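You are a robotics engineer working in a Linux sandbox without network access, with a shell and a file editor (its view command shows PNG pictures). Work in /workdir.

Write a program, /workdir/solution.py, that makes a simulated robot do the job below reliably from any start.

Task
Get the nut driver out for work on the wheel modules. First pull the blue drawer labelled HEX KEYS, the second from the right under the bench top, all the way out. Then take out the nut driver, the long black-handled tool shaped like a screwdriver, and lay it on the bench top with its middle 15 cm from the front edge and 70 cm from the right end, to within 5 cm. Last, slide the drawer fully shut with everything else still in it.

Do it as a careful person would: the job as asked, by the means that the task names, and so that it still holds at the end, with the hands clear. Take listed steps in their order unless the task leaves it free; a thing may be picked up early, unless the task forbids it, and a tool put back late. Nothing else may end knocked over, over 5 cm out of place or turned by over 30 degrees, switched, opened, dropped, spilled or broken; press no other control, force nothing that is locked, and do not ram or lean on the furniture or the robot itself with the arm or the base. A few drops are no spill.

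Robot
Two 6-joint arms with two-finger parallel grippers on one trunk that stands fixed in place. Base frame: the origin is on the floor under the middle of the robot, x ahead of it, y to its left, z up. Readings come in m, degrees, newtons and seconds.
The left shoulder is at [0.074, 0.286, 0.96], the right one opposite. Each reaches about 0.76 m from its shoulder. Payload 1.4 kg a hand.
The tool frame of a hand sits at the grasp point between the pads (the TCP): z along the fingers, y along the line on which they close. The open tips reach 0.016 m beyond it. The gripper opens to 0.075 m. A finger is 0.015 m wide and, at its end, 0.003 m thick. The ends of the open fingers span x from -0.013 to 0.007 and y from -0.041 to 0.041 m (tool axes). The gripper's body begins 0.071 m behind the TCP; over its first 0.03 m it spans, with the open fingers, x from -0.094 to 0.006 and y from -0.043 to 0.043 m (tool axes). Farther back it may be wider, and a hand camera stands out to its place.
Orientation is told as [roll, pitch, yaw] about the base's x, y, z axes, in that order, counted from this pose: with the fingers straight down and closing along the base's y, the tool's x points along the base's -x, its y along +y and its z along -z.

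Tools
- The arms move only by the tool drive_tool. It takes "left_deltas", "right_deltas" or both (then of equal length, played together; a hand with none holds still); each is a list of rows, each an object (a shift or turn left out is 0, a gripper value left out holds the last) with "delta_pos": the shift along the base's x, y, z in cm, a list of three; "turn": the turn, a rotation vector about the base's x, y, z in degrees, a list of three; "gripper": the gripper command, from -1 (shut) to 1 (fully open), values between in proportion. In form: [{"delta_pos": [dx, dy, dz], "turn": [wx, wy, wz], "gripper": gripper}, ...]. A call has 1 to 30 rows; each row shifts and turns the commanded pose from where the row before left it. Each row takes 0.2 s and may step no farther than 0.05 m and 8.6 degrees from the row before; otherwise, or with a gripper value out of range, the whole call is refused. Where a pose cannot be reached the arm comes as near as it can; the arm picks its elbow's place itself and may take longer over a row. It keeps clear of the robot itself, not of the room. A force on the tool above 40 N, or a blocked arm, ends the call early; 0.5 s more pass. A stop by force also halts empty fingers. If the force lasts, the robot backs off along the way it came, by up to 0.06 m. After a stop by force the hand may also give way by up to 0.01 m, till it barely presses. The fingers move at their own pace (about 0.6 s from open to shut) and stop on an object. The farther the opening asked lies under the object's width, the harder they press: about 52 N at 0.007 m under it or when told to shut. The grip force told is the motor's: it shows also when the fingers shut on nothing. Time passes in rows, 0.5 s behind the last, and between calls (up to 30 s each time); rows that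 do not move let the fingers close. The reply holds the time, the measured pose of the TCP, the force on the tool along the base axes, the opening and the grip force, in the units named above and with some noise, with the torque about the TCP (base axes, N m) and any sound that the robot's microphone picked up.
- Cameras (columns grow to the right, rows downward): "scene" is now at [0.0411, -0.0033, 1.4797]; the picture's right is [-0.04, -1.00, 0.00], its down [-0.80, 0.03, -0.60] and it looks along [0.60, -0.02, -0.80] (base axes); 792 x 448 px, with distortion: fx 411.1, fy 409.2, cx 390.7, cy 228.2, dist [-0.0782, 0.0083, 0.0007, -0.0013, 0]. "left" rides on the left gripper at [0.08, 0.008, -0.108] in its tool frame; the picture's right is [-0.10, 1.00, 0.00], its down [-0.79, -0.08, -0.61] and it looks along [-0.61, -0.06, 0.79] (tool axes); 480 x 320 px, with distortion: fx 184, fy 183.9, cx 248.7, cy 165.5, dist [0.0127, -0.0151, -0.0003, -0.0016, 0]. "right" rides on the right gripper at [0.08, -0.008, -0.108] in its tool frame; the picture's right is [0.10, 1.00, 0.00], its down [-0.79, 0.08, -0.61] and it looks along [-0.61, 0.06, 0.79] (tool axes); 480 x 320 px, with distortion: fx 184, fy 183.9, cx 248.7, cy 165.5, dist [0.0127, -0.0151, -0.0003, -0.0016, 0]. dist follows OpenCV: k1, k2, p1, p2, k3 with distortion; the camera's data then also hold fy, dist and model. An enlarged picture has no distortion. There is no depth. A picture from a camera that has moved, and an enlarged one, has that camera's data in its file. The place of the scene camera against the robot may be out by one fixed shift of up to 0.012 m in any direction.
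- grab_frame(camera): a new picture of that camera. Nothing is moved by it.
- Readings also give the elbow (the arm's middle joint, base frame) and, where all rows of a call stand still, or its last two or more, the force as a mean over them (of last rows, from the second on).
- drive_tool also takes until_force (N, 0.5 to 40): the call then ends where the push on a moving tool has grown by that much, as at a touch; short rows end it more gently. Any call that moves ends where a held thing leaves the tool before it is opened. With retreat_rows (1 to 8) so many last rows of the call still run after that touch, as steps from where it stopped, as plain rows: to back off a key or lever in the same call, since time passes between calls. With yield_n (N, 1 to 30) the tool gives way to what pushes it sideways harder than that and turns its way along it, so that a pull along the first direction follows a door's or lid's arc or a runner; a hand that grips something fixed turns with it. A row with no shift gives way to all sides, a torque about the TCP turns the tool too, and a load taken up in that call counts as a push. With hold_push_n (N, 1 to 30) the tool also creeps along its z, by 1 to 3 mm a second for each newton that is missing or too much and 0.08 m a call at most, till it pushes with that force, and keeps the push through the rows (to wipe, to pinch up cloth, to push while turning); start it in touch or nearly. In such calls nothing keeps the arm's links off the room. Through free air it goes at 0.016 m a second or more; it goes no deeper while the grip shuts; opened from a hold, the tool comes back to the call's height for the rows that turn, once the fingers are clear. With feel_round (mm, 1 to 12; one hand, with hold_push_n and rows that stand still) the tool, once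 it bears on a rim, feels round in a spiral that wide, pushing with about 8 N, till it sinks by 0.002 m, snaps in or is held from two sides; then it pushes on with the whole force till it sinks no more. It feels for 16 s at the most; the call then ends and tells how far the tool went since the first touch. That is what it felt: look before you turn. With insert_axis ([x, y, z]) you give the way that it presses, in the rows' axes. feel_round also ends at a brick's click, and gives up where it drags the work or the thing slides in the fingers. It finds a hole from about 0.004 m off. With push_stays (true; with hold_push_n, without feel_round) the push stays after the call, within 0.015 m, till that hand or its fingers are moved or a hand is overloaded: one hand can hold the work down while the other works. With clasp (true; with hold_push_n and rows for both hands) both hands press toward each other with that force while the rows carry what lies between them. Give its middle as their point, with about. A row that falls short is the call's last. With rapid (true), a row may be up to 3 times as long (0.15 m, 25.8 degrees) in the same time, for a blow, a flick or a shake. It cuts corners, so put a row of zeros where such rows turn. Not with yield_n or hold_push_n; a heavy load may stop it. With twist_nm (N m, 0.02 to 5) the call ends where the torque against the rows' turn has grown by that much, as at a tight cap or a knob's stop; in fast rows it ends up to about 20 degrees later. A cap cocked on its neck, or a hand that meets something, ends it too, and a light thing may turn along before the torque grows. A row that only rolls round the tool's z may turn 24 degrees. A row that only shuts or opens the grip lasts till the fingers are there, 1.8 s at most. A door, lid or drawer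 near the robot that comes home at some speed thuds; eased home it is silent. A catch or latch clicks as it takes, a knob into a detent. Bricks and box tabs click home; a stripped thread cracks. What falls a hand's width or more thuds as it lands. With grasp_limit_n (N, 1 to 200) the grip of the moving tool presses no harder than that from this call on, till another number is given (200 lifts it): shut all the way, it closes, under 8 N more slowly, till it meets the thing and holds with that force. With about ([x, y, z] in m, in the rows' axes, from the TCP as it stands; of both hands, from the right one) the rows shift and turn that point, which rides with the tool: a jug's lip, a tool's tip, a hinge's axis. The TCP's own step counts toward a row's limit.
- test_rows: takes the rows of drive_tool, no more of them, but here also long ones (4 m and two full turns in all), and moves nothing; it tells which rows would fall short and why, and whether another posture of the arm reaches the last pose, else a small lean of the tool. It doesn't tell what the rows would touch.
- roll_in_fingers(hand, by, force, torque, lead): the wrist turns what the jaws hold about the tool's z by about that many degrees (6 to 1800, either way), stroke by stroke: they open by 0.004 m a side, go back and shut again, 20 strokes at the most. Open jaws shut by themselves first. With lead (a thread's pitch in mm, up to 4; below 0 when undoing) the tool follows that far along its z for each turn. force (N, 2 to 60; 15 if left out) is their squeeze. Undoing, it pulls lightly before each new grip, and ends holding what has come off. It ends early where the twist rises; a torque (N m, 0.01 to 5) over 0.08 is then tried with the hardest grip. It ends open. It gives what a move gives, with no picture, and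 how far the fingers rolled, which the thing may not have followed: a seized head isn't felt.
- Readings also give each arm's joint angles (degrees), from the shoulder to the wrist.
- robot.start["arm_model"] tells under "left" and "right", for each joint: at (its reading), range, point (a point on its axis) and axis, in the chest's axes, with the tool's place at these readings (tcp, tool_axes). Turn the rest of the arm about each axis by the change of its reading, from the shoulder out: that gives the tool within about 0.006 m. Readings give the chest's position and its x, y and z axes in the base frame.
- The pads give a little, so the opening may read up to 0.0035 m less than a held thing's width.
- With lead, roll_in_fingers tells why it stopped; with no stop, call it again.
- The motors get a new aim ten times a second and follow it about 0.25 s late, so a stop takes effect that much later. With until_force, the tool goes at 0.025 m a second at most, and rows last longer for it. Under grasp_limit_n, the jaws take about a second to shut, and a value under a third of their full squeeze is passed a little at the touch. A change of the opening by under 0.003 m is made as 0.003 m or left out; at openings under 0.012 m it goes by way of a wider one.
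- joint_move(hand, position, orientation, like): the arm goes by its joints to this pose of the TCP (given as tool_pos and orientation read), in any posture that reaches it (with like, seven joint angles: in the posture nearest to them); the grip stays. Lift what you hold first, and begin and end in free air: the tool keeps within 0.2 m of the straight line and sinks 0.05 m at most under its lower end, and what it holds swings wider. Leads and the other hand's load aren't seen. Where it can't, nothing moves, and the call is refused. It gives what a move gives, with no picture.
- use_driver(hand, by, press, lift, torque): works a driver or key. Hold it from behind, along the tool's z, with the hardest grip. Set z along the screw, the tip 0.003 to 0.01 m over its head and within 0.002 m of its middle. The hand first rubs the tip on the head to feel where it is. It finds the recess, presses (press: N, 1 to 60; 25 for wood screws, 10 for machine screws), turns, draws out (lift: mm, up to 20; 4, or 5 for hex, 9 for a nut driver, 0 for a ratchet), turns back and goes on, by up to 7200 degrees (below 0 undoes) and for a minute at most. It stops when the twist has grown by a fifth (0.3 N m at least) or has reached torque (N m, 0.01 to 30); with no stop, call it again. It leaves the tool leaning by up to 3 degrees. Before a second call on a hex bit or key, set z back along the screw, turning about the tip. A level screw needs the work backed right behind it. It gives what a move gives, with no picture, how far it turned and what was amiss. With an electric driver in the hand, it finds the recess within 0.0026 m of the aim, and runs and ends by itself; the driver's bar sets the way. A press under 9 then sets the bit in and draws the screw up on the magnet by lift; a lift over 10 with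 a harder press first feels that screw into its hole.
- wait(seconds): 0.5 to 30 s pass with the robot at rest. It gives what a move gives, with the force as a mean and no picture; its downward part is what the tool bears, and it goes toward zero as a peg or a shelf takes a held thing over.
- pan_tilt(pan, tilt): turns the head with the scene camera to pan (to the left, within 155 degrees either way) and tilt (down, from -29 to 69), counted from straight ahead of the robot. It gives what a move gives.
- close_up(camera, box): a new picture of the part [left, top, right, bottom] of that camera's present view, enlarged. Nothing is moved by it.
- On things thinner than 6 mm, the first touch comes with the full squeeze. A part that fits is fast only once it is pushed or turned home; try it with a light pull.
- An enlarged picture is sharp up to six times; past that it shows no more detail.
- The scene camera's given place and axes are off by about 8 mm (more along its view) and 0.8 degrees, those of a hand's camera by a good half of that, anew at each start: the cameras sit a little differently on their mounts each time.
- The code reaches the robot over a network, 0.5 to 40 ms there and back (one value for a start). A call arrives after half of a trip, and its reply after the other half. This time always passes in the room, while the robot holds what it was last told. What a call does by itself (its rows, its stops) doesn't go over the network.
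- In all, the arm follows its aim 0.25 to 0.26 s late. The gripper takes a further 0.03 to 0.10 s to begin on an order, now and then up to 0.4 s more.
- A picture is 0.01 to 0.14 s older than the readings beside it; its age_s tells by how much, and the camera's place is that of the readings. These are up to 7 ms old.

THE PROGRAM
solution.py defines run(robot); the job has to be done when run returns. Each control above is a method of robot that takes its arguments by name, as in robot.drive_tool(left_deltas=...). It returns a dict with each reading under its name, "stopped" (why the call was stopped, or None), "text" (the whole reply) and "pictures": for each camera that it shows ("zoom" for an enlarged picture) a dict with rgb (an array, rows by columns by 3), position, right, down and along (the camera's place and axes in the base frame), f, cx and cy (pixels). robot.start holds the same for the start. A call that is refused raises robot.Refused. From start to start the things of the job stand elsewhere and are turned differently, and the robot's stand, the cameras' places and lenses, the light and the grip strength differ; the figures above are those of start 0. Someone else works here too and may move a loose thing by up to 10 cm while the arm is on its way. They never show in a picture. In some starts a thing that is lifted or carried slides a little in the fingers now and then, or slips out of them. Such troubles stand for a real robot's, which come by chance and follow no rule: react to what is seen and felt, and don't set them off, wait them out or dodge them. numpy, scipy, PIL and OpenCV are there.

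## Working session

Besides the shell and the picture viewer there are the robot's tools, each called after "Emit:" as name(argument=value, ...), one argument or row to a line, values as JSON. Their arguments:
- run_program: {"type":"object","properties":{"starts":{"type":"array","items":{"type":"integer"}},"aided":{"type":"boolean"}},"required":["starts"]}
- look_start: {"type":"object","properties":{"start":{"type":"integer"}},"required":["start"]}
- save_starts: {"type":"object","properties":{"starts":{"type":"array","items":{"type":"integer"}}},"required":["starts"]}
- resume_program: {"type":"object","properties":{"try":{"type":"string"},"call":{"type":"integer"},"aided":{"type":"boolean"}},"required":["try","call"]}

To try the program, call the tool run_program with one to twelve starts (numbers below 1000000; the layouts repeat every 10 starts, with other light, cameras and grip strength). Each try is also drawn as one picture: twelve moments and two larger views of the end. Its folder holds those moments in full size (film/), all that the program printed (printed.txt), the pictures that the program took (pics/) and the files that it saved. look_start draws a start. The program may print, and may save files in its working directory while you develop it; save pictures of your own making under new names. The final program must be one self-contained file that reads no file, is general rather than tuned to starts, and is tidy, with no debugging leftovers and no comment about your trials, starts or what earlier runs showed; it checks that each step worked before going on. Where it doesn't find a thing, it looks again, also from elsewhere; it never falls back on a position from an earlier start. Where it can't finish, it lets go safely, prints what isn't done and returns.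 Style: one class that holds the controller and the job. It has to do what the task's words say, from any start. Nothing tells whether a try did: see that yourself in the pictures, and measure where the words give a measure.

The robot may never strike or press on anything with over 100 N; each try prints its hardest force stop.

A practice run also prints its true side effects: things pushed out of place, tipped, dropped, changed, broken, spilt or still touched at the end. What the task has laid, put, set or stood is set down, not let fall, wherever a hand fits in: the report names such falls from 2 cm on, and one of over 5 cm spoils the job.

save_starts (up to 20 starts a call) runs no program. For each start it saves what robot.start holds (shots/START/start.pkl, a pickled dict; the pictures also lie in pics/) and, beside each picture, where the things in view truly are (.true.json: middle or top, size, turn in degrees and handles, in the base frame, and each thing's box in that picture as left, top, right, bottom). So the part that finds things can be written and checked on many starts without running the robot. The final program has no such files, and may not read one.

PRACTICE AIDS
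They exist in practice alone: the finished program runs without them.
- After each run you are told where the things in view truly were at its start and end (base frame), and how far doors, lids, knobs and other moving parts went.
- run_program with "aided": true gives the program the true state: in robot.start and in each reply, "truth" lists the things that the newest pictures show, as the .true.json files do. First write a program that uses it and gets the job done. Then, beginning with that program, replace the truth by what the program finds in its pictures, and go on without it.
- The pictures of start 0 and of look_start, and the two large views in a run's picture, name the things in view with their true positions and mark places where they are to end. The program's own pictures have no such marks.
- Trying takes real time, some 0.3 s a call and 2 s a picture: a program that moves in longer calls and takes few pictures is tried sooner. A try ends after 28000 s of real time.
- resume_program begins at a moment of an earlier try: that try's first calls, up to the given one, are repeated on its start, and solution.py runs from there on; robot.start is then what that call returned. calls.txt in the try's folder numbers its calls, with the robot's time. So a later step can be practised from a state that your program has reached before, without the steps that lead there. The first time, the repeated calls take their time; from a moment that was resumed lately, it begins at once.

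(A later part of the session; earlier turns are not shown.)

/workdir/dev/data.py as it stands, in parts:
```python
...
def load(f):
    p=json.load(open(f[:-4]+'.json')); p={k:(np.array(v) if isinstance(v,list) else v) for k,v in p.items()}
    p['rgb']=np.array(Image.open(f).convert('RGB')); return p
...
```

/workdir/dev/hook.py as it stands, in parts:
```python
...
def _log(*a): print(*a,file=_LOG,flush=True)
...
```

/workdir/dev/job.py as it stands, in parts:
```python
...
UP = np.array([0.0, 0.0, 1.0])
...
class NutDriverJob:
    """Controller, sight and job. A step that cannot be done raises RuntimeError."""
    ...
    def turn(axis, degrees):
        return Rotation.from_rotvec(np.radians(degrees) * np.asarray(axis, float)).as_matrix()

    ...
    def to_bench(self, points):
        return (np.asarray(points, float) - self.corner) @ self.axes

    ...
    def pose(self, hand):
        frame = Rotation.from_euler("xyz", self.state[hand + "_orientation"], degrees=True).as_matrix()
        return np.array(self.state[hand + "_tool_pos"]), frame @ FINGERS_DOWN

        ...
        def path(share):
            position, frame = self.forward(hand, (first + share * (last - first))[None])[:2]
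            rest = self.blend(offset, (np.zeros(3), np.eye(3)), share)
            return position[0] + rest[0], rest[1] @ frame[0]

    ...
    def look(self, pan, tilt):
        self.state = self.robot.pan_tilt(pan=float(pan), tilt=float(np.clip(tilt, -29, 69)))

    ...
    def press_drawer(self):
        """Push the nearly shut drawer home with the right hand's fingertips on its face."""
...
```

```bash
cd /workdir && sed -n 298,646p solution.py
```

```text
    def snap_past_fingers(self, hand):
        """A picture from the hand's camera, with the dark gripper painted white."""
        picture = self.snap(hand)
        position, frame = self.pose(hand)
        rgb = picture["rgb"].copy()
        for side in (-1, 1):
            finger = (self.FINGER + (0.0, self.gap(hand) / 2, 0.0)) * (1, side, 1)
            outline = np.int32(self.project(picture, position + finger @ frame.T))
            cv2.fillConvexPoly(rgb, cv2.convexHull(outline), (255, 255, 255))
        rgb[int(self.project(picture, position + frame @ self.PALM)[1]):] = 255
        return {**picture, "rgb": rgb}

    def look(self, pan, tilt):
        self.state = self.robot.pan_tilt(pan=float(pan), tilt=float(np.clip(tilt, -29, 69)))

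    def close_look(self, point, radius):
        """Turn the head to a point and enlarge what lies within the radius of it."""
        eye = self.robot.start["pictures"]["scene"]
        ahead = point - eye["position"]
        self.look(np.degrees(np.arctan2(point[1], point[0])),
                  np.degrees(np.arctan2(-ahead[2], np.hypot(*ahead[:2]))))
        height, width = eye["rgb"].shape[:2]
        half = eye["f"] * radius / np.linalg.norm(ahead)
        box = np.clip([eye["cx"] - half, eye["cy"] - half, eye["cx"] + half, eye["cy"] + half],
                      0, [width, height, width, height])
        picture = self.robot.close_up(camera="scene", box=[int(edge) for edge in box])["pictures"]["zoom"]
        return {**picture, "position": picture["position"] + self.eye_error}

    # ------------------------------------------------------------------ finding the bench

    def edge_points(self, picture):
        """Points where the wooden top begins behind the blue drawers."""
        bearings = np.radians(np.arange(-150.0, 150.0, 0.5))
        rays = np.stack([np.cos(bearings), np.sin(bearings), 0 * bearings], 1)
        foot = np.append(picture["position"][:2], self.TOP_UNDER_Z)
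        points = foot + rays[:, None] * np.arange(0.2, 1.7, 0.003)[None, :, None]
        wood, blue, _ = self.wood_and_blue(picture, points)
        wood_sum, blue_sum = np.cumsum(wood, 1), np.cumsum(blue, 1)
        starts = np.zeros_like(wood)
        starts[:, 20:-25] = (wood[:, 20:-25] & ~wood[:, 19:-26]
                             & (wood_sum[:, 45:] - wood_sum[:, 20:-25] > 22)
                             & (blue_sum[:, 20:-25] - blue_sum[:, :-45] > 5))
        return points[starts][:, :2]

    def fit_edge(self, points):
        """Set the bench's axes from the line that most edge points lie on. False if there is none."""
        if len(points) < 40:
            return False
        best = np.zeros(len(points), bool)
        for a, b in itertools.combinations(points[::len(points) // 30], 2):
            if np.linalg.norm(b - a) > 0.2:
                along = self.unit(b - a)
                near = np.abs((points - a) @ [-along[1], along[0]]) < 0.012
                best = near if near.sum() > best.sum() else best
        if best.sum() < 40:
            return False
        centre = points[best].mean(0)
        inward = np.linalg.svd(points[best] - centre, full_matrices=False)[2][1]
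        inward = np.append(inward * np.sign(inward @ centre), 0.0)
        self.axes = np.column_stack([inward, np.cross(UP, inward), UP])
        self.corner = inward * (inward[:2] @ centre)
        return True

    def hidden_by_arm(self, eye, point):
        sight = self.unit(point - eye)
        for hand in self.PARK:
            tool, _, places, _ = self.forward(hand, np.array([self.state[hand + "_joint angles"]]))
            chain = np.vstack([places[0], tool])
            links = np.linspace(chain[:-1], chain[1:], 10).reshape(-1, 3)
            if np.linalg.norm(np.cross(links - eye, sight), axis=1).min() < 0.065:
                return True
        return False

    def right_end(self, picture):
        """Bench y at which the top ends on the right, or None if the picture does not show it."""
        ys = np.arange(-1.6, 0.8, 0.003)
        strip = self.grid(self.corner + self.TOP_Z * UP, self.axes[:, 1], ys,
                          self.axes[:, 0], np.arange(0.025, 0.06, 0.005))
        wood, _, seen = self.wood_and_blue(picture, strip)
        runs = np.flatnonzero(np.convolve(wood.mean(1) > 0.5, np.ones(6), "valid") == 6)
        if not len(runs) or runs[0] < 20 or not seen[runs[0] - 20:runs[0]].all():
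            return None
        return None if self.hidden_by_arm(picture["position"], strip[runs[0], 0]) else ys[runs[0]]

    def find_bench(self):
        """Find the front edge and the right end of the bench top."""
        pictures = []
        for pans, right_hand in (((-15, -60), None), ((30, -100), (0.42, -0.36, 1.02)),
                                 ((-35, -75, 70), (0.36, -0.12, 1.05))):
            if right_hand:
                self.swing("right", (np.array(right_hand), FINGERS_DOWN))
            for pan in pans:
                self.look(pan, 48)
                pictures.append(self.snap("scene"))
            if not self.fit_edge(np.vstack([self.edge_points(picture) for picture in pictures])):
                continue
            ends = [end for end in map(self.right_end, pictures[-len(pans):]) if end is not None]
            if ends:
                self.corner = self.corner + min(ends) * self.axes[:, 1]
                if right_hand:
                    self.park("right")
                return
        raise RuntimeError("the bench's front edge and right end were not found")

    # ------------------------------------------------------------------ finding the drawer's bar

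    def find_bar(self, picture, guess, along_range, across_range):
        """The middle of the bright bar near the guess, at the guess's distance from the camera."""
        cell, along = 0.002, self.axes[:, 1]
        across = self.unit(np.cross(along, guess - picture["position"]))
        alongs = np.arange(-along_range - 0.12, along_range + 0.12, cell)
        acrosses = np.arange(-across_range - 0.02, across_range + 0.02, cell)
        offsets = np.abs(np.arange(-55, 56) * cell)
        bar, beyond = offsets < self.BAR_LENGTH / 2, offsets > self.BAR_LENGTH / 2 + 0.012
        template = (bar / bar.sum() - beyond / beyond.sum())[:, None]
        best_score, best = 0.15, None
        for slope in np.arange(-0.12, 0.121, 0.02):
            points = self.grid(guess, along + slope * across, alongs, across, acrosses)
            colours, seen = self.sample(picture, points, 1.2)
            white = colours.min(2)
            flanks = [np.maximum(np.roll(white, k, 1), np.roll(white, -k, 1)) for k in (3, 5)]
            ridge = np.clip(white - np.minimum(*flanks), 0.0, 0.5) * seen
            scores = cv2.filter2D(ridge, -1, template)[60:-60, 10:-10]
            i, j = np.unravel_index(np.argmax(scores), scores.shape)
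            if scores[i, j] > best_score:
                best_score, best = scores[i, j], points[i + 60, j + 10]
        return best

    def bar_from_above(self, guess, along_range, depth_range):
        """The bar as the head sees it, at the bar's known height; None if it is not seen."""
        for radius in (0.14, 0.3):
            picture = self.close_look(guess, max(along_range, depth_range) + radius)
            spot = self.find_bar(picture, guess, along_range, depth_range)
            if spot is not None:
                eye = picture["position"]
                return eye + (spot - eye) * (self.BAR_Z - eye[2]) / (spot[2] - eye[2])
        return None

    def find_drawer(self):
        """Find the bar of the second drawer from the right."""
        guess = self.to_base((self.BAR_X, self.BAR_Y, self.BAR_Z))
        for depth_range in (0.03, 0.06):
            seen = self.bar_from_above(guess, 0.3 * self.DRAWER_WIDTH, depth_range)
            if seen is not None:
                self.correct_eye_height(self.BAR_Y / self.to_bench(seen)[1])
                self.shut_bar = self.bar = self.bar_from_above(seen, 0.05, 0.05)
            if self.bar is not None:
                return
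        raise RuntimeError("the drawer's handle was not found")

    def correct_eye_height(self, scale):
        """Take the head camera to sit so much higher or lower that what it saw grows by this scale."""
        eye = self.robot.start["pictures"]["scene"]["position"]
        growth = np.clip(scale - 1.0, -0.06, 0.06)
        self.eye_error = self.eye_error + growth * (eye[2] - self.DRAWER_RIM_Z) * UP
        self.corner = self.corner * (1.0 + growth)

    # ------------------------------------------------------------------ working the drawer

    def drawn_out(self, bar):
        return (self.shut_bar - bar) @ self.axes[:, 0]

    def facing_bench(self, side, lean, pitch):
        """Axes of a hand that points into the bench, leant left and pitched down, with jaws over each other."""
        level = np.column_stack([(0, -side, 0), (0, 0, -side), (1, 0, 0)])
        return self.axes @ self.turn((0, 1, 0), pitch) @ self.turn(UP, lean) @ level

    def bar_pose(self, bar, grip=None):
        """The left hand's pose on the bar: nearly level when shut, steep when the drawer is out."""
        side, lean, open_pitch = grip or self.bar_grip
        pitch = np.interp(self.drawn_out(bar), (0.0, 0.9 * self.DRAWER_STROKE), (self.SHUT_PITCH, open_pitch))
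        frame = self.facing_bench(side, lean, pitch)
        aside = self.BAR_ASIDE * side * self.axes[:, 1]
        return bar + aside + self.SAG * UP + self.BAR_IN_GRIP * frame[:, 2], frame

    def bar_in_hand(self):
        position, frame = self.pose("left")
        aside = self.BAR_ASIDE * self.bar_grip[0] * self.axes[:, 1]
        return position - aside - self.SAG * UP - self.BAR_IN_GRIP * frame[:, 2]

    def choose_bar_grip(self):
        """Choose the hand's side and lean that leave the joints most room over the stroke.

        At the open drawer the hand stands as steep as it takes to keep it off its own shoulder.
        """
        grips = list(itertools.product((-1, 1), (0, 10), self.OPEN_PITCHES[:1]))
        stations = [self.shut_bar - out * self.axes[:, 0] for out in (-0.02, 0.1, 0.2, 0.3, 0.43)]
        poses = [self.bar_pose(bar, grip) for grip in grips for bar in stations]
        spare = self.solve("left", poses)[1].reshape(len(grips), -1).min(1)
        side, lean, _ = grips[int(np.argmax(np.minimum(spare, 20.0) - [0.4 * grip[1] for grip in grips]))]
        for open_pitch in self.OPEN_PITCHES:
            self.bar_grip = (side, lean, open_pitch)
            position, frame = self.bar_pose(stations[-1])
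            if self.solve("left", [(position - 0.06 * frame[:, 2], frame)])[1][0] > 5.0:
                return

    def holds_bar(self):
        return 0.007 < self.gap("left") < 0.017

    def stand_off(self, hand, pose, gap):
        """Bring the hand, opened to the gap, from above to a place short of this pose."""
        position, frame = pose
        standoff = position - 0.085 * frame[:, 2]
        above = np.append(standoff[:2] - 0.03 * frame[:2, 2], self.TOP_Z + 0.05)
        self.fingers(hand, gap)
        return self.swing(hand, self.within_reach(hand, above, frame)) and self.move(hand, (standoff, frame))

    def grab_bar(self):
        """Take hold of the bar, steering by the hand's camera and feeling for the drawer's face."""
        position, frame = self.bar_pose(self.bar)
        level = self.drawn_out(self.bar) < 0.1
        if not self.stand_off("left", (position, frame), 0.056 if level else 0.04):
            return False
        guess = self.bar + self.SAG * UP
        spot = self.find_bar(self.snap("left"), guess, 0.04, 0.04)
        if spot is None:
            return False
        self.steer("left", (position + spot - guess - 0.035 * frame[:, 2], frame))
        self.feel("left", frame[:, 2], 0.07 if level else 0.036, least_bend=self.ELBOW_RANGE[0])
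        self.fingers("left", 0.0)
        return self.holds_bar()

    def grab_bar_again(self, pose):
        """Take hold of the bar at the pose in which the hand let go of it."""
        position, frame = pose
        if not (self.stand_off("left", pose, 0.04) and self.steer("left", (position - 0.03 * frame[:, 2], frame))):
            return False
        self.steer("left", pose, 0.04)
        self.fingers("left", 0.0)
        return self.holds_bar()

    def leave_bar(self):
        """Let go of the bar and park. The pose in which the hand held it, or None."""
        self.relax("left")
        held = self.pose("left") if self.holds_bar() else None
        self.fingers("left", 0.04)
        self.shift("left", -0.06 * self.aim["left"][1][:, 2] + 0.005 * UP)
        self.park("left")
        return held

    def slide_drawer(self, way, distance):
        """Slide the held drawer in legs, each aimed anew so that no side force builds up."""
        first = self.bar_in_hand()
        for share in (0.3, 0.6, 0.9, 1.0):
            bar = self.bar_in_hand()
            ahead = share * max(distance, 0.0) - (bar - first) @ way
            if not (self.move("left", self.bar_pose(bar + ahead * way), 0.1) and self.holds_bar()):
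                return False
        return True

    def press_drawer(self):
        """Push the nearly shut drawer home with the right hand's fingertips on its face."""
        inward = self.axes[:, 0]
        spot = self.bar + self.axes @ (self.DRAWER_FACE, -self.DRAWER_WIDTH / 4, self.SAG)
        frames = [self.facing_bench(side, lean, self.SHUT_PITCH) for side in (-1, 1) for lean in (0, 20)]
        poses = [(spot - self.FINGERTIP * frame[:, 2], frame) for frame in frames]
        position, frame = poses[int(np.argmax(self.solve("right", poses)[1]))]
        at_stop = (self.stand_off("right", (position, frame), 0.0)
                   and self.steer("right", (position - 0.025 * inward, frame))
                   and self.feel("right", inward, self.drawn_out(self.bar) + 0.11, 0.002, least_push=22.0))
        self.shift("right", -0.08 * inward)
        self.park("right")
        self.fingers("right", 0.075)
        return at_stop

    def see_drawer(self, out):
        """Look how far the drawer is out, expecting about this far."""
        guess = self.shut_bar - out * self.axes[:, 0]
        seen = self.bar_from_above(guess, 0.04, 0.05)
        if seen is None:
            seen = self.bar_from_above(self.shut_bar - self.DRAWER_STROKE / 2 * self.axes[:, 0], 0.04, 0.22)
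        if seen is None:
            raise RuntimeError("the drawer's handle was lost from sight")
        return seen

    def open_drawer(self):
        """Pull the drawer out and ease it against its stop."""
        outward = -self.axes[:, 0]
        for _ in range(4):
            distance = self.DRAWER_STROKE - self.drawn_out(self.bar) - 0.012
            at_stop = (self.grab_bar() and self.slide_drawer(outward, distance)
                       and self.feel("left", outward, 0.06, 0.002) and self.holds_bar())
            self.last_hold = self.leave_bar()
            self.bar = self.see_drawer(self.DRAWER_STROKE)
            if at_stop and self.drawn_out(self.bar) > self.DRAWER_STROKE - 0.025:
                return
        raise RuntimeError("the drawer could not be pulled all the way out")

    def shut_drawer(self):
        """Slide the drawer in by its bar; the last bit, where the left arm is stretched, the right presses."""
        left_at, self.bar = self.bar, self.see_drawer(self.DRAWER_STROKE)
        unmoved = self.last_hold is not None and np.linalg.norm(self.bar - left_at) < 0.006
        for attempt in range(7):
            out, at_stop = self.drawn_out(self.bar), False
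            if out < 0.05:
                at_stop = self.press_drawer()
            else:
                if self.grab_bar_again(self.last_hold) if unmoved and not attempt else self.grab_bar():
                    self.slide_drawer(self.axes[:, 0], out - 0.016)
                self.leave_bar()
            self.bar = self.see_drawer(0.01)
            if at_stop and self.drawn_out(self.bar) < 0.007:
                return
        raise RuntimeError("the drawer could not be shut")

    # ------------------------------------------------------------------ finding the nut driver

    def survey_surface(self, picture, centre, half_x, half_y):
        """A view from above at the centre's height: its points, black plastic, and all that is not wood."""
        xs, ys = np.arange(-half_x, half_x, 0.002), np.arange(-half_y, half_y, 0.002)
        points = self.grid(centre, self.axes[:, 0], xs, self.axes[:, 1], ys)
        colours, seen = self.sample(picture, points)
        red, green, blue = np.moveaxis(colours, 2, 0)
        tint, light, warmth = red - blue, colours.mean(2), np.exp(red) - np.exp(blue)
        wood = seen & (tint > 0.3) & (red - green < 0.5)
        if wood.sum() < 500:
            return points, np.zeros(seen.shape, bool), np.ones(seen.shape, bool)
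        wood_tint = np.median(tint[wood])
        black = (seen & (warmth < 0.3 * np.percentile(warmth[wood], 90)) & (tint < 0.8 * wood_tint)
                 & (light < np.percentile(light[wood], 75) - 0.4))
        local = cv2.medianBlur(np.uint8(np.clip(light * 45, 0, 255)), 21) / 45.0
        odd = (np.abs(tint - wood_tint) > 0.25) | (np.abs(light - local) > 0.25)
        return points, black, seen & odd

    @staticmethod
    def handle_candidates(black):
        """(score, row, column, angle) of the places shaped most like the handle, best first."""
        rows, columns = np.mgrid[-38:39, -38:39] * 0.002
        best, angles = np.zeros(black.shape, np.float32), np.zeros(black.shape)
        for angle in np.radians(np.arange(0, 180, 5)):
            along = np.abs(rows * np.cos(angle) + columns * np.sin(angle))
            across = np.abs(columns * np.cos(angle) - rows * np.sin(angle))
            body = (along < 0.05) & (across < 0.011)
            rim = (along < 0.072) & (across < 0.028) & ((along > 0.06) | (across > 0.02))
            score = cv2.filter2D(black.astype(np.float32), -1, body / body.sum() - rim / rim.sum())
            angles[score > best] = angle
            best = np.maximum(best, score)
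        found = []
        while best.max() > 0.5 and len(found) < 5:
            row, column = np.unravel_index(np.argmax(best), best.shape)
            found.append((best[row, column], row, column, angles[row, column]))
            cv2.circle(best, (int(column), int(row)), 20, 0.0, -1)
        return found

    def fit_handle(self, points, black, row, column, angle):
        """The middle and the axis of the black handle that lies near this cell and angle."""
        body = points[cv2.morphologyEx(np.uint8(black), cv2.MORPH_OPEN, np.ones((5, 5), np.uint8)) > 0]
        middle, axis = points[row, column], self.axes @ (np.cos(angle), np.sin(angle), 0.0)
```

```bash
cd /workdir && cat dev/hook.py; cat dev/seq.py; head -5 runs/018_start108/calls.txt; wc -l runs/018_start10[89]/calls.txt; ls runs/018_start108/pics | tr '\n' ' '
```

```text
# ---- practice logging ----
import time as _t
np.set_printoptions(precision=3,suppress=True,linewidth=220)
_LOG=open('log.txt','w')
def _log(*a): print(*a,file=_LOG,flush=True)
def _f(v):
    if isinstance(v,np.ndarray): return str(np.round(v,3)) if v.shape!=(3,3) else 'z'+str(np.round(v[:,2],2))
    if isinstance(v,dict): return '{pic}' if 'rgb' in v else str({k:round(float(x),1) for k,x in v.items()})
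    if callable(v): return 'fn'
    if isinstance(v,(tuple,list)): return '('+','.join(_f(x) for x in v)+')' if len(v)<8 else '(..)'
    if isinstance(v,float): return '%.3f'%v
    return str(v)
class _Rob:
    def __init__(s,r): s.r=r; s.start=r.start; s.Refused=r.Refused; s.n=0; s.truth={}
    def __getattr__(s,name):
        def f(**k):
            r=getattr(s.r,name)(**k); s.n+=1
            for t in r.get('truth',[]):
                s.truth[t['name']]=t
                if t['name']=='nut driver' and r['pictures']: _log('      truth driver',t['centre'],t.get('handles'),t['yaw'],t['tilt'])
            if name=='drive_tool':
                h='left' if 'left_deltas' in k else 'right'
                _log('      #%d t%.1f %s n%d'%(s.n,r['time'],h[0],len(k[h+'_deltas'])),r[h+'_tool_pos'],r[h+'_orientation'],'F',r[h+'_contact_force'],'g',r[h+'_finger_gap'],'q',np.round(r[h+'_joint angles']).astype(int))
                std=('time:','left_','right_','chest ','head pan','left joints allow','right joints allow','stops so far')
                for ln in r['text'].split('\n'):
                    if not ln.startswith(std): _log('  !! #%d'%s.n,ln[:400], '| stopped' if r['stopped'] else '')
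            elif r.get('pictures'): _log('      #%d %s'%(s.n,name),k)
            return r
        return f
_depth=[0]
def _wrap(name):
    g=getattr(NutDriverJob,name)
    def f(self,*a,**k):
        _depth[0]+=1; t=_t.process_time()
        try: r=g(self,*a,**k)
        finally: _depth[0]-=1
        _log('%s%s%s -> %s  [#%d %.1fs]'%('.'*_depth[0],name,_f(a),_f(r),self.robot.n,_t.process_time()-t))
        if name in ('find_bench','find_drawer'): _log('eye',self.eye_error,'corner',self.corner,'yaw',np.degrees(np.arctan2(self.axes[1,0],self.axes[0,0])),'goal',self.goal())
        if name=='choose_bar_grip': _log('grip',self.bar_grip)
        if name=='see_drawer': _log('out',self.drawn_out(r))
        return r
    setattr(NutDriverJob,name,f)
for _n in 'find_bench find_drawer right_end find_bar bar_from_above choose_bar_grip grab_bar grab_bar_again sight_handle slide_drawer press_drawer see_drawer feel drivers_in find_driver handle_below place_costs choose_grip choose_laying pick carry fetch let_go open_drawer shut_drawer lay_out_driver park'.split():
    if hasattr(NutDriverJob,_n): _wrap(_n)
def run(robot):
    NutDriverJob(_Rob(robot)).run()
import sys,glob,itertools
for d in sorted(glob.glob('runs/%s_start*'%sys.argv[1])):
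    if len(sys.argv)>2 and d.split('start')[1] not in sys.argv[2:]: continue
    t0=0; out=[]
    for l in open(d+'/calls.txt'):
        p=l.split()
        if len(p)<4: continue
        t=float(p[1]); k=p[3]
        out.append({'close_up':'Z','grab_frame':'G','pan_tilt':''}.get(k,'.' if t-t0<1.25 else '%.1f'%(t-t0))); t0=t
    s=' '.join(k if (n:=len(list(g)))==1 else '%sx%d'%(k,n) for k,g in itertools.groupby(o for o in out if o))
    print(d.split('start')[1],s[s.index('Z'):],'\n')
1 3.7 s drive_tool
2 6.7 s drive_tool
3 7.9 s pan_tilt
4 7.9 s grab_frame
5 9.5 s pan_tilt
  217 runs/018_start108/calls.txt
  256 runs/018_start109/calls.txt
  473 total
000_left.json 000_left.png 000_right.json 000_right.png 000_scene.json 000_scene.png 005_scene.json 005_scene.png 007_scene.json 007_scene.png 011_scene.json 011_scene.png 013_scene.json 013_scene.png 017_zoom.json 017_zoom.png 019_zoom.json 019_zoom.png 024_left.json 024_left.png 072_zoom.json 072_zoom.png 074_zoom.json 074_zoom.png 077_zoom.json 077_zoom.png 082_right.json 082_right.png 084_right.json 084_right.png 123_zoom.json 123_zoom.png 126_zoom.json 126_zoom.png 146_zoom.json 146_zoom.png 204_zoom.json 204_zoom.png 206_zoom.json 206_zoom.png 208_zoom.json 208_zoom.png 212_right.json 212_right.png 215_right.json 215_right.png 251_zoom.json 251_zoom.png 
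```

```bash
cd /workdir && cat > dev/hook2.py <<'EOF'


# ---- practice logging: who moves the driver while the drawer is shut ----
_watch=[False]
_follow=NutDriverJob.follow
def _follow2(self,hand,path,speed):
    if not _watch[0]: return _follow(self,hand,path,speed)
    ps=[path(s) for s in np.linspace(0,1,21)]
    r=_follow(self,hand,path,speed)
    self.robot.grab_frame(camera='scene')
    t=self.robot.truth.get('nut driver')
    pts=np.vstack([NutDriverJob.HAND,[[0,0,0.016,0.004]]])
    rows=[]
    for p,f in ps:
        b=self.to_bench(p+pts[:,:3]@f.T)
        over=b[:,0]+pts[:,3]>0
        rows.append((b[-1],(b[over,2]-pts[over,3]).min(initial=9)))
    k=int(np.argmin([x[1] for x in rows]))
    _log('WATCH',hand,'from',rows[0][0],'to',rows[-1][0],'deepest x %.3f'%max(x[0][0] for x in rows),'lowest over top %.3f at tip'%rows[k][1],rows[k][0],'| driver',self.to_bench(t['centre']),t['yaw'])
    return r
NutDriverJob.follow=_follow2
_shut=NutDriverJob.shut_drawer
def _shut2(self):
    _watch[0]=True
    try: return _shut(self)
    finally: _watch[0]=False
NutDriverJob.shut_drawer=_shut2
EOF
cat dev/job.py dev/hook.py dev/hook2.py > solution.py; python3 -c "import ast;ast.parse(open('solution.py').read())"
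```

```text
(no output)
```

Emit:
run_program(
  starts=[108,109],
  aided=true,
)

```text
start 108: the program ran to its end; ended at 239 s after 187 calls; force stops 0; side effects: none; picture: runs/019_start108/film.png
truly, at the start (base frame, m): hex key drawer middle [0.814, -0.255, 0.71], slid to 0.0 (shut 0.0, open 0.4); workbench right end top [0.424, -0.594, 0.86], turned -135.0 degrees
truly, at the end (base frame, m): hex key drawer middle [0.814, -0.255, 0.71], slid to -0.0 (shut 0.0, open 0.4); nut driver middle [0.61, -0.311, 0.875], turned -91.0 degrees; flanged bearing middle [0.481, -0.665, 0.864], turned -55.0 degrees; flanged bearing middle [0.46, -0.707, 0.864], turned -35.0 degrees; spur gear middle [0.548, -0.619, 0.866], turned 173.0 degrees; wiring drawer middle [0.435, -0.633, 0.71], slid to 0.0 (shut 0.0, open 0.4); square tube middle [0.41, -0.813, 0.873], turned -133.0 degrees; big spur gear middle [0.629, -0.566, 0.866], turned 9.0 degrees; wash tub middle [0.552, -0.756, 0.895], turned -135.0 degrees
truly, parts that move: hex key drawer slides from 0 (shut) to 400 (open) mm: 0 at the start, 0 to 400 on the way, -0 at the end; wiring drawer slides from 0 (shut) to 400 (open) mm: 0 at the start, 0 to 0 on the way, 0 at the end
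Done: the nut driver lies in its place and the drawer is shut.

start 109: the program ran to its end; ended at 279 s after 235 calls; force stops 0; side effects: none; picture: runs/019_start109/film.png
truly, at the start (base frame, m): hex key drawer middle [0.778, -0.29, 0.71], slid to 0.0 (shut 0.0, open 0.4); workbench right end top [0.389, -0.629, 0.86], turned -135.0 degrees; insulating tape middle [0.453, -0.467, 0.698], turned -135.0 degrees
truly, at the end (base frame, m): hex key drawer middle [0.778, -0.29, 0.71], slid to -0.0 (shut 0.0, open 0.4); nut driver middle [0.559, -0.382, 0.875], turned -90.0 degrees; workbench right end top [0.389, -0.629, 0.86], turned -135.0 degrees; flanged bearing middle [0.446, -0.7, 0.864], turned -55.0 degrees; flanged bearing middle [0.424, -0.742, 0.864], turned -35.0 degrees; spur gear middle [0.513, -0.654, 0.866], turned 173.0 degrees; wiring drawer middle [0.4, -0.668, 0.71], slid to 0.0 (shut 0.0, open 0.4); big spur gear middle [0.594, -0.601, 0.866], turned 9.0 degrees; square tube middle [0.375, -0.848, 0.873], turned -133.0 degrees; red wire spool middle [0.46, -0.672, 0.714], turned -135.0 degrees; wash tub middle [0.516, -0.792, 0.895], turned -135.0 degrees; white wire spool middle [0.347, -0.785, 0.714], turned -135.0 degrees
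truly, parts that move: hex key drawer slides from 0 (shut) to 400 (open) mm: 0 at the start, 0 to 400 on the way, -0 at the end; wiring drawer slides from 0 (shut) to 400 (open) mm: 0 at the start, 0 to 0 on the way, 0 at the end
Done: the nut driver lies in its place and the drawer is shut.
```

```bash
cd /workdir && cp dev/job.py solution.py && for s in 108 109; do echo == $s; grep -E "WATCH|press_drawer|grab_bar|^\.*fetch" runs/019_start$s/log.txt | cut -c1-220; done
```

```text
== 108
.grab_bar() -> True  [#30 0.3s]
.fetch([0.466 0.073 0.704],[ 0.68  -0.733  0.   ],True) -> True  [#98 2.3s]
WATCH left from [-0.68   0.972  1.005] to [-0.448  0.855  0.896] deepest x -0.448 lowest over top 9.000 at tip [-0.68   0.972  1.005] | driver [0.133 0.706 0.875] -91.0
WATCH left from [-0.448  0.855  0.896] to [-0.437  0.854  0.798] deepest x -0.437 lowest over top 9.000 at tip [-0.448  0.855  0.896] | driver [0.133 0.706 0.875] -91.0
WATCH left from [-0.437  0.854  0.798] to [-0.414  0.854  0.749] deepest x -0.414 lowest over top 9.000 at tip [-0.437  0.854  0.798] | driver [0.133 0.706 0.875] -91.0
WATCH left from [-0.414  0.854  0.749] to [-0.4    0.855  0.722] deepest x -0.400 lowest over top 9.000 at tip [-0.414  0.854  0.749] | driver [0.133 0.706 0.875] -91.0
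.grab_bar_again(([0.332 0.177 0.736],z[ 0.29 -0.3  -0.91])) -> True  [#112 0.4s]
WATCH left from [-0.4    0.855  0.722] to [-0.285  0.855  0.723] deepest x -0.285 lowest over top 9.000 at tip [-0.4    0.855  0.722] | driver [0.133 0.706 0.875] -91.0
WATCH left from [-0.285  0.855  0.723] to [-0.164  0.853  0.726] deepest x -0.164 lowest over top 9.000 at tip [-0.285  0.855  0.723] | driver [0.133 0.706 0.875] -91.0
WATCH left from [-0.164  0.853  0.726] to [-0.045  0.85   0.736] deepest x -0.045 lowest over top 9.000 at tip [-0.164  0.853  0.726] | driver [0.133 0.706 0.875] -91.0
WATCH left from [-0.045  0.85   0.736] to [-0.006  0.848  0.741] deepest x -0.006 lowest over top 9.000 at tip [-0.045  0.85   0.736] | driver [0.133 0.706 0.875] -91.0
WATCH left from [-0.006  0.848  0.741] to [-0.008  0.847  0.742] deepest x -0.006 lowest over top 9.000 at tip [-0.006  0.848  0.741] | driver [0.133 0.706 0.875] -91.0
WATCH left from [-0.008  0.847  0.742] to [-0.063  0.847  0.77 ] deepest x -0.008 lowest over top 9.000 at tip [-0.008  0.847  0.742] | driver [0.133 0.706 0.875] -91.0
WATCH left from [-0.063  0.847  0.77 ] to [-0.063  0.847  0.949] deepest x -0.063 lowest over top 9.000 at tip [-0.063  0.847  0.77 ] | driver [0.133 0.706 0.875] -91.0
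WATCH left from [-0.063  0.847  0.949] to [-0.68   0.972  1.005] deepest x -0.063 lowest over top 9.000 at tip [-0.063  0.847  0.949] | driver [0.133 0.706 0.875] -91.0
WATCH right from [0.003 0.332 1.005] to [-0.094  0.731  0.905] deepest x 0.083 lowest over top 0.915 at tip [0.05  0.615 0.932] | driver [0.133 0.706 0.875] -91.0
WATCH right from [-0.094  0.731  0.905] to [-0.068  0.741  0.763] deepest x -0.068 lowest over top 9.000 at tip [-0.094  0.731  0.905] | driver [0.133 0.706 0.875] -91.0
WATCH right from [-0.068  0.741  0.763] to [-0.016  0.77   0.731] deepest x -0.016 lowest over top 9.000 at tip [-0.068  0.741  0.763] | driver [0.133 0.706 0.875] -91.0
WATCH right from [0.06  0.77  0.731] to [-0.02   0.77   0.731] deepest x 0.060 lowest over top 0.695 at tip [0.06  0.77  0.731] | driver [0.133 0.706 0.875] -91.0
WATCH right from [-0.02   0.77   0.731] to [-0.02  0.77  0.95] deepest x -0.020 lowest over top 9.000 at tip [-0.02   0.77   0.731] | driver [0.133 0.706 0.875] -91.0
WATCH right from [-0.02  0.77  0.95] to [0.003 0.332 1.005] deepest x 0.116 lowest over top 0.929 at tip [0.045 0.715 0.959] | driver [0.133 0.706 0.875] -91.0
.press_drawer() -> True  [#183 0.9s]
== 109
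.grab_bar() -> True  [#27 0.3s]
.fetch([0.427 0.022 0.704],[ 0.696 -0.718 -0.   ],True) -> True  [#111 2.1s]
WATCH left from [-0.699  1.034  1.005] to [-0.459  0.865  0.895] deepest x -0.459 lowest over top 9.000 at tip [-0.699  1.034  1.005] | driver [0.136 0.699 0.875] -90.0
WATCH left from [-0.459  0.865  0.895] to [-0.447  0.864  0.786] deepest x -0.447 lowest over top 9.000 at tip [-0.459  0.865  0.895] | driver [0.136 0.699 0.875] -90.0
WATCH left from [-0.446  0.867  0.816] to [-0.426  0.863  0.736] deepest x -0.426 lowest over top 9.000 at tip [-0.446  0.867  0.816] | driver [0.136 0.699 0.875] -90.0
WATCH left from [-0.446  0.867  0.816] to [-0.414  0.862  0.708] deepest x -0.414 lowest over top 9.000 at tip [-0.446  0.867  0.816] | driver [0.136 0.699 0.875] -90.0
.grab_bar_again(([0.293 0.133 0.723],z[ 0.26 -0.3  -0.92])) -> False  [#125 0.3s]
WATCH left from [-0.446  0.867  0.815] to [-0.446  0.867  0.815] deepest x -0.446 lowest over top 9.000 at tip [-0.446  0.867  0.815] | driver [0.136 0.699 0.875] -90.0
WATCH left from [-0.446  0.867  0.815] to [-0.47   0.868  0.875] deepest x -0.446 lowest over top 9.000 at tip [-0.446  0.867  0.815] | driver [0.136 0.699 0.875] -90.0
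WATCH left from [-0.47   0.868  0.875] to [-0.47   0.868  0.94 ] deepest x -0.470 lowest over top 9.000 at tip [-0.47   0.868  0.875] | driver [0.136 0.699 0.875] -90.0
WATCH left from [-0.47   0.868  0.94 ] to [-0.699  1.034  1.005] deepest x -0.470 lowest over top 9.000 at tip [-0.47   0.868  0.94 ] | driver [0.136 0.699 0.875] -90.0
WATCH left from [-0.699  1.034  1.005] to [-0.451  0.874  0.895] deepest x -0.451 lowest over top 9.000 at tip [-0.699  1.034  1.005] | driver [0.136 0.699 0.875] -90.0
WATCH left from [-0.451  0.874  0.895] to [-0.441  0.874  0.794] deepest x -0.441 lowest over top 9.000 at tip [-0.451  0.874  0.895] | driver [0.136 0.699 0.875] -90.0
WATCH left from [-0.441  0.874  0.794] to [-0.424  0.866  0.746] deepest x -0.424 lowest over top 9.000 at tip [-0.441  0.874  0.794] | driver [0.136 0.699 0.875] -90.0
.grab_bar() -> True  [#161 0.4s]
WATCH left from [-0.413  0.866  0.712] to [-0.296  0.864  0.712] deepest x -0.296 lowest over top 9.000 at tip [-0.413  0.866  0.712] | driver [0.136 0.699 0.875] -90.0
WATCH left from [-0.296  0.864  0.712] to [-0.174  0.866  0.716] deepest x -0.174 lowest over top 9.000 at tip [-0.296  0.864  0.712] | driver [0.136 0.699 0.875] -90.0
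WATCH left from [-0.174  0.866  0.716] to [-0.053  0.868  0.722] deepest x -0.053 lowest over top 9.000 at tip [-0.174  0.866  0.716] | driver [0.136 0.699 0.875] -90.0
WATCH left from [-0.053  0.868  0.722] to [-0.013  0.871  0.724] deepest x -0.013 lowest over top 9.000 at tip [-0.053  0.868  0.722] | driver [0.136 0.699 0.875] -90.0
WATCH left from [-0.013  0.871  0.724] to [-0.022  0.874  0.724] deepest x -0.013 lowest over top 9.000 at tip [-0.013  0.871  0.724] | driver [0.136 0.699 0.875] -90.0
WATCH left from [-0.022  0.874  0.724] to [-0.076  0.872  0.753] deepest x -0.022 lowest over top 9.000 at tip [-0.022  0.874  0.724] | driver [0.136 0.699 0.875] -90.0
WATCH left from [-0.076  0.872  0.753] to [-0.076  0.872  0.948] deepest x -0.076 lowest over top 9.000 at tip [-0.076  0.872  0.753] | driver [0.136 0.699 0.875] -90.0
WATCH left from [-0.076  0.872  0.948] to [-0.699  1.034  1.005] deepest x -0.076 lowest over top 9.000 at tip [-0.076  0.872  0.948] | driver [0.136 0.699 0.875] -90.0
WATCH right from [-0.002  0.408  1.005] to [-0.104  0.74   0.905] deepest x 0.058 lowest over top 0.916 at tip [0.009 0.673 0.92 ] | driver [0.136 0.699 0.875] -90.0
WATCH right from [-0.104  0.74   0.905] to [-0.077  0.75   0.763] deepest x -0.077 lowest over top 9.000 at tip [-0.104  0.74   0.905] | driver [0.136 0.699 0.875] -90.0
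WATCH right from [-0.077  0.75   0.763] to [-0.026  0.78   0.732] deepest x -0.026 lowest over top 9.000 at tip [-0.077  0.75   0.763] | driver [0.136 0.699 0.875] -90.0
WATCH right from [0.048 0.78  0.732] to [-0.032  0.78   0.732] deepest x 0.048 lowest over top 0.696 at tip [0.048 0.78  0.732] | driver [0.136 0.699 0.875] -90.0
WATCH right from [-0.032  0.78   0.732] to [-0.032  0.78   0.95 ] deepest x -0.032 lowest over top 9.000 at tip [-0.032  0.78   0.732] | driver [0.136 0.699 0.875] -90.0
WATCH right from [-0.032  0.78   0.95 ] to [-0.002  0.408  1.005] deepest x 0.090 lowest over top 0.932 at tip [0.053 0.702 0.956] | driver [0.136 0.699 0.875] -90.0
.press_drawer() -> True  [#231 0.8s]
```

```bash
cd /workdir && for s in 108 109; do echo == $s; awk '{d=$2-t; t=$2; if ($1>=90 && (d>1.25 || $4!="drive_tool")) printf "%s:%s(%.1f) ", $1, substr($4,1,5), d}' runs/018_start$s/calls.txt; echo; done
```

```text
== 108
98:drive(1.6) 100:drive(4.6) 101:pan_t(1.1) 102:close(0.0) 103:pan_t(2.2) 104:close(0.1) 106:drive(6.4) 107:drive(1.7) 108:drive(1.8) 109:drive(1.7) 111:drive(2.5) 112:drive(2.6) 113:drive(2.6) 114:drive(1.3) 117:drive(1.6) 118:drive(2.6) 119:drive(6.5) 120:pan_t(1.4) 121:close(0.1) 122:drive(1.3) 123:drive(4.7) 124:drive(2.1) 125:drive(2.0) 168:drive(2.0) 169:drive(3.1) 170:drive(4.7) 172:pan_t(1.0) 173:close(0.0) 174:pan_t(1.4) 175:close(0.1) 176:pan_t(2.3) 177:close(0.0) 179:drive(3.5) 181:grab_(0.0) 182:drive(1.3) 183:grab_(0.1) 185:drive(1.6) 199:drive(1.9) 202:drive(2.0) 213:drive(1.6) 215:drive(3.9) 216:pan_t(1.0) 217:close(0.0) 
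== 109
90:drive(4.0) 91:drive(2.0) 108:drive(1.5) 110:drive(4.6) 111:pan_t(1.0) 112:close(0.0) 113:pan_t(2.3) 114:close(0.1) 116:drive(6.4) 117:drive(1.6) 119:drive(1.4) 123:drive(1.8) 124:drive(1.4) 125:drive(6.4) 126:pan_t(1.4) 127:close(0.1) 128:pan_t(1.1) 129:close(0.0) 130:pan_t(1.3) 131:close(0.0) 133:drive(6.4) 134:drive(1.7) 135:grab_(0.1) 136:drive(1.6) 150:drive(2.5) 151:drive(2.6) 152:drive(2.5) 153:drive(1.4) 156:drive(1.6) 157:drive(2.8) 158:drive(6.6) 159:pan_t(1.2) 160:close(0.0) 161:drive(1.3) 162:drive(4.2) 163:drive(2.1) 164:drive(2.0) 200:drive(1.9) 201:drive(3.1) 202:drive(4.2) 204:pan_t(1.1) 205:close(0.0) 206:pan_t(1.4) 207:close(0.0) 208:pan_t(2.4) 209:close(0.0) 211:drive(4.7) 213:grab_(0.1) 215:grab_(0.0) 217:drive(1.7) 232:drive(2.0) 234:drive(1.4) 235:drive(1.9) 252:drive(1.6) 254:drive(4.3) 255:pan_t(1.1) 256:close(0.0) 
```

```bash
cd /workdir && cat > solution.py <<'EOF'
def run(robot):
    r = robot.grab_frame(camera="scene")
    print([(t["centre"], t["yaw"]) for t in r.get("truth", []) if t["name"] == "nut driver"])
EOF
```

```text
(no output)
```

Emit:
resume_program(
  try="018_start108",
  call=122,
  aided=true,
)

```text
start 108: the program ran to its end; ended at 183 s after 1 calls; force stops 0; side effects: none; picture: runs/020_start108/film.png
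truly, at the start (base frame, m): hex key drawer middle [0.814, -0.255, 0.71], slid to 0.0 (shut 0.0, open 0.4); workbench right end top [0.424, -0.594, 0.86], turned -135.0 degrees
truly, at the end (base frame, m): hex key drawer middle [0.804, -0.245, 0.71], slid to 0.0137 (shut 0.0, open 0.4); nut driver middle [0.612, -0.313, 0.875], turned -91.0 degrees; workbench right end top [0.424, -0.594, 0.86], turned -135.0 degrees; flanged bearing middle [0.481, -0.665, 0.864], turned -55.0 degrees; flanged bearing middle [0.46, -0.707, 0.864], turned -35.0 degrees; spur gear middle [0.548, -0.619, 0.866], turned 173.0 degrees; wiring drawer middle [0.435, -0.633, 0.71], slid to 0.0 (shut 0.0, open 0.4); square tube middle [0.41, -0.813, 0.873], turned -133.0 degrees; big spur gear middle [0.629, -0.566, 0.866], turned 9.0 degrees; wash tub middle [0.552, -0.756, 0.895], turned -135.0 degrees
truly, parts that move: hex key drawer slides from 0 (shut) to 400 (open) mm: 0 at the start, 0 to 400 on the way, 13.7 at the end; wiring drawer slides from 0 (shut) to 400 (open) mm: 0 at the start, 0 to 0 on the way, 0 at the end
[([0.612, -0.313, 0.875], -91.0)]
```

Emit:
resume_program(
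  try="018_start108",
  call=124,
  aided=true,
)

```text
start 108: the program ran to its end; ended at 190 s after 1 calls; force stops 0; side effects: none; picture: runs/021_start108/film.png
truly, at the start (base frame, m): hex key drawer middle [0.814, -0.255, 0.71], slid to 0.0 (shut 0.0, open 0.4); workbench right end top [0.424, -0.594, 0.86], turned -135.0 degrees
truly, at the end (base frame, m): hex key drawer middle [0.804, -0.245, 0.71], slid to 0.0137 (shut 0.0, open 0.4); nut driver middle [0.545, -0.338, 0.875], turned -113.0 degrees; workbench right end top [0.424, -0.594, 0.86], turned -135.0 degrees; tape measure middle [0.729, -0.425, 0.722], turned -125.0 degrees; masking tape middle [0.573, -0.544, 0.701], turned -135.0 degrees; dusty wheel middle [0.718, -0.477, 0.873], turned -125.0 degrees; hex key set middle [0.927, -0.142, 0.703], turned -135.0 degrees
truly, parts that move: hex key drawer slides from 0 (shut) to 400 (open) mm: 0 at the start, 0 to 13.7 on the way, 13.7 at the end; wiring drawer slides from 0 (shut) to 400 (open) mm: 0 at the start, 0 to 0 on the way, 0 at the end
[([0.545, -0.338, 0.875], -113.0)]
```

Emit:
resume_program(
  try="018_start109",
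  call=161,
  aided=true,
)

```text
start 109: the program ran to its end; ended at 223 s after 1 calls; force stops 0; side effects: none; picture: runs/022_start109/film.png
truly, at the start (base frame, m): hex key drawer middle [0.778, -0.29, 0.71], slid to 0.0 (shut 0.0, open 0.4); workbench right end top [0.389, -0.629, 0.86], turned -135.0 degrees; insulating tape middle [0.453, -0.467, 0.698], turned -135.0 degrees
truly, at the end (base frame, m): hex key drawer middle [0.765, -0.277, 0.71], slid to 0.0181 (shut 0.0, open 0.4); nut driver middle [0.567, -0.385, 0.875], turned -91.0 degrees; workbench right end top [0.389, -0.629, 0.86], turned -135.0 degrees; flanged bearing middle [0.446, -0.7, 0.864], turned -55.0 degrees; flanged bearing middle [0.424, -0.742, 0.864], turned -35.0 degrees; spur gear middle [0.513, -0.654, 0.866], turned 173.0 degrees; insulating tape middle [0.453, -0.467, 0.698], turned -135.0 degrees; wiring drawer middle [0.4, -0.668, 0.71], slid to 0.0 (shut 0.0, open 0.4); big spur gear middle [0.594, -0.601, 0.866], turned 9.0 degrees; square tube middle [0.375, -0.848, 0.873], turned -133.0 degrees; wash tub middle [0.516, -0.792, 0.895], turned -135.0 degrees
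truly, parts that move: hex key drawer slides from 0 (shut) to 400 (open) mm: 0 at the start, 0 to 400 on the way, 18.1 at the end; wiring drawer slides from 0 (shut) to 400 (open) mm: 0 at the start, 0 to 0 on the way, 0 at the end
[([0.567, -0.385, 0.875], -91.0)]
```

Emit:
resume_program(
  try="018_start109",
  call=163,
  aided=true,
)

```text
start 109: the program ran to its end; ended at 229 s after 1 calls; force stops 0; side effects: none; picture: runs/023_start109/film.png
truly, at the start (base frame, m): hex key drawer middle [0.778, -0.29, 0.71], slid to 0.0 (shut 0.0, open 0.4); workbench right end top [0.389, -0.629, 0.86], turned -135.0 degrees; insulating tape middle [0.453, -0.467, 0.698], turned -135.0 degrees
truly, at the end (base frame, m): hex key drawer middle [0.765, -0.277, 0.71], slid to 0.0181 (shut 0.0, open 0.4); nut driver middle [0.614, -0.317, 0.875], turned -83.0 degrees; workbench right end top [0.389, -0.629, 0.86], turned -135.0 degrees; pliers middle [0.696, -0.339, 0.697], turned -49.0 degrees; tape measure middle [0.691, -0.457, 0.722], turned -125.0 degrees; dusty wheel middle [0.682, -0.513, 0.873], turned -125.0 degrees
truly, parts that move: hex key drawer slides from 0 (shut) to 400 (open) mm: 0 at the start, 0 to 18.1 on the way, 18.1 at the end; wiring drawer slides from 0 (shut) to 400 (open) mm: 0 at the start, 0 to 0 on the way, 0 at the end
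[([0.614, -0.317, 0.875], -83.0)]
```

```bash
cd /workdir && cp dev/job.py solution.py && md5sum solution.py
```

```text
762111c83c1257de2b1ef9cb9b66c401  solution.py
```

```bash
cd /workdir && grep -E "^eye|see_drawer" runs/019_start108/log.txt | cut -c1-200; grep -E "^eye|see_drawer" runs/019_start109/log.txt | cut -c1-200; cat > solution.py <<'EOF'
def run(robot):
    print(robot.start["text"][:1500])
    r = robot.grab_frame(camera="scene")
    print([(t["centre"], t["yaw"]) for t in r.get("truth", []) if t["name"] == "nut driver"])
EOF
```

```text
eye [0. 0. 0.] corner [ 0.017 -0.731  0.   ] yaw -44.99498819365446 goal [ 0.618 -0.342  0.875]
eye [ 0.     0.    -0.015] corner [ 0.017 -0.716  0.   ] yaw -44.99498819365446 goal [ 0.618 -0.327  0.875]
.see_drawer(0.400) -> [0.36  0.214 0.724]  [#57 0.1s]
.see_drawer(0.400) -> [0.36  0.214 0.724]  [#102 0.2s]
.see_drawer(0.010) -> [ 0.631 -0.064  0.724]  [#131 0.2s]
.see_drawer(0.010) -> [ 0.634 -0.078  0.724]  [#185 0.2s]
eye [0. 0. 0.] corner [-0.04  -0.758  0.   ] yaw -46.26381689216702 goal [ 0.57  -0.383  0.875]
eye [0.    0.    0.008] corner [-0.04  -0.767  0.   ] yaw -46.26381689216702 goal [ 0.569 -0.392  0.875]
.see_drawer(0.400) -> [0.323 0.158 0.724]  [#61 0.2s]
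.see_drawer(0.400) -> [0.325 0.159 0.724]  [#115 0.1s]
.see_drawer(0.010) -> [0.321 0.162 0.724]  [#140 0.5s]
.see_drawer(0.010) -> [ 0.588 -0.116  0.724]  [#180 0.2s]
.see_drawer(0.010) -> [ 0.595 -0.136  0.724]  [#233 0.2s]
```

Emit:
resume_program(
  try="018_start108",
  call=123,
  aided=true,
)

```text
start 108: the program ran to its end; ended at 188 s after 1 calls; force stops 0; side effects: none; picture: runs/024_start108/film.png
truly, at the start (base frame, m): hex key drawer middle [0.814, -0.255, 0.71], slid to 0.0 (shut 0.0, open 0.4); workbench right end top [0.424, -0.594, 0.86], turned -135.0 degrees
truly, at the end (base frame, m): hex key drawer middle [0.804, -0.245, 0.71], slid to 0.0137 (shut 0.0, open 0.4); nut driver middle [0.545, -0.338, 0.875], turned -113.0 degrees; workbench right end top [0.424, -0.594, 0.86], turned -135.0 degrees; cap screw middle [0.639, -0.322, 0.693], turned -50.0 degrees; pliers middle [0.735, -0.307, 0.697], turned -49.0 degrees; spanner middle [0.807, -0.192, 0.693], turned -47.0 degrees; dusty wheel middle [0.718, -0.477, 0.873], turned -125.0 degrees; tape measure middle [0.729, -0.425, 0.722], turned -125.0 degrees
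truly, parts that move: hex key drawer slides from 0 (shut) to 400 (open) mm: 0 at the start, 0 to 13.7 on the way, 13.7 at the end; wiring drawer slides from 0 (shut) to 400 (open) mm: 0 at the start, 0 to 0 on the way, 0 at the end
time: 187.7
left_tool_pos: [0.2234, 0.4504, 1.0196]
left_orientation: [10.9, -11.8, -1.7]
left_contact_force: [2.7, 0.7, 1.5]
left_wrist_torque: [0.03, -0.03, -0.08]
left_finger_gap: 0.0402
left_finger_force: 0.1
left_joint angles: [-34.6, -17.3, 0.0, 110.2, 71.3, 91.9, -35.4]
left_elbow: [0.0122, 0.267, 1.2121]
right_tool_pos: [0.4537, -0.1233, 0.9134]
right_orientation: [-70.8, -7.3, 63.6]
right_contact_force: [-0.7, -0.4, 1.1]
right_wrist_torque: [0.05, 0.07, 0.02]
right_finger_gap: 0.0
right_finger_force: 41.0
right_joint angles: [46.1, 28.5, 0.0, 116.5, -9.9, 152.6, -40.5]
right_elbow: [0.161, -0.195, 1.192]
right joints allow a turn about the tool's z of: [160.0, -70.0]
chest position: [-0.0001, -0.0002, 0.9599]
chest axes: [[1.0, 0.0, 0.0], [0.0, 1.0, 0.0], [0.0, 0.0, 1.0]]
head pan, tilt: [-5.7, 50.9]
[([0.545, -0.338, 0.875], -113.0)]
```

```bash
cd /workdir && cp dev/job.py solution.py && md5sum solution.py; python3 - <<'EOF'
import pickle,glob
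f=sorted(glob.glob('shots/*/start.pkl'))[0]
s=pickle.load(open(f,'rb'))
print(f, list(s.keys()))
EOF
```

```text
762111c83c1257de2b1ef9cb9b66c401  solution.py
shots/0/start.pkl ['stopped', 'text', 'time', 'left_tool_pos', 'left_orientation', 'left_contact_force', 'left_wrist_torque', 'left_finger_gap', 'left_finger_force', 'left_joint angles', 'left_elbow', 'right_tool_pos', 'right_orientation', 'right_contact_force', 'right_wrist_torque', 'right_finger_gap', 'right_finger_force', 'right_joint angles', 'right_elbow', 'chest position', 'chest axes', 'head pan, tilt', 'pictures', 'arm_model']
```

Emit:
save_starts(
  starts=[108],
)

```text
shots/108: start.pkl, pics/000_scene.true.json, pics/000_right.true.json, pics/000_left.true.json
```

```bash
cd /workdir && python3 - <<'EOF'
import pickle,json
import numpy as np
s=pickle.load(open('shots/108/start.pkl','rb'))
keep={k:s[k] for k in ('arm_model','chest position','chest axes')}
js=json.dumps(keep,default=lambda a:np.asarray(a).tolist())
src=open('dev/job.py').read()
src+='''

import json
def run(robot):
    class R:
        Refused=robot.Refused
        start={**robot.start,**json.loads(%r)}
        def __getattr__(s,n): return getattr(robot,n)
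    np.set_printoptions(precision=3,suppress=True)
    j=NutDriverJob(R())
    j.corner=np.array([0.017,-0.716,0.0]); j.axes=j.turn(UP,-45.0)
    j.shut_bar=np.array([0.636,-0.076,0.724]); j.bar=np.array([0.631,-0.064,0.724])
    j.look(-25,50)
    drive=j.drive
    def pieces(hand,poses):
        for k in range(0,len(poses),2):
            drive(hand,poses[k:k+2])
            r=robot.grab_frame(camera="scene")
            p,f=j.pose(hand)
            print(k,j.to_bench(p+0.016*f[:,2]),[(j.to_bench(t["centre"]),t["yaw"]) for t in r["truth"] if t["name"]=="nut driver"])
        raise SystemExit
    j.drive=pieces
    try: j.press_drawer()
    except SystemExit: pass
''' % js
open('solution.py','w').write(src)
EOF
```

```text
(no output)
```

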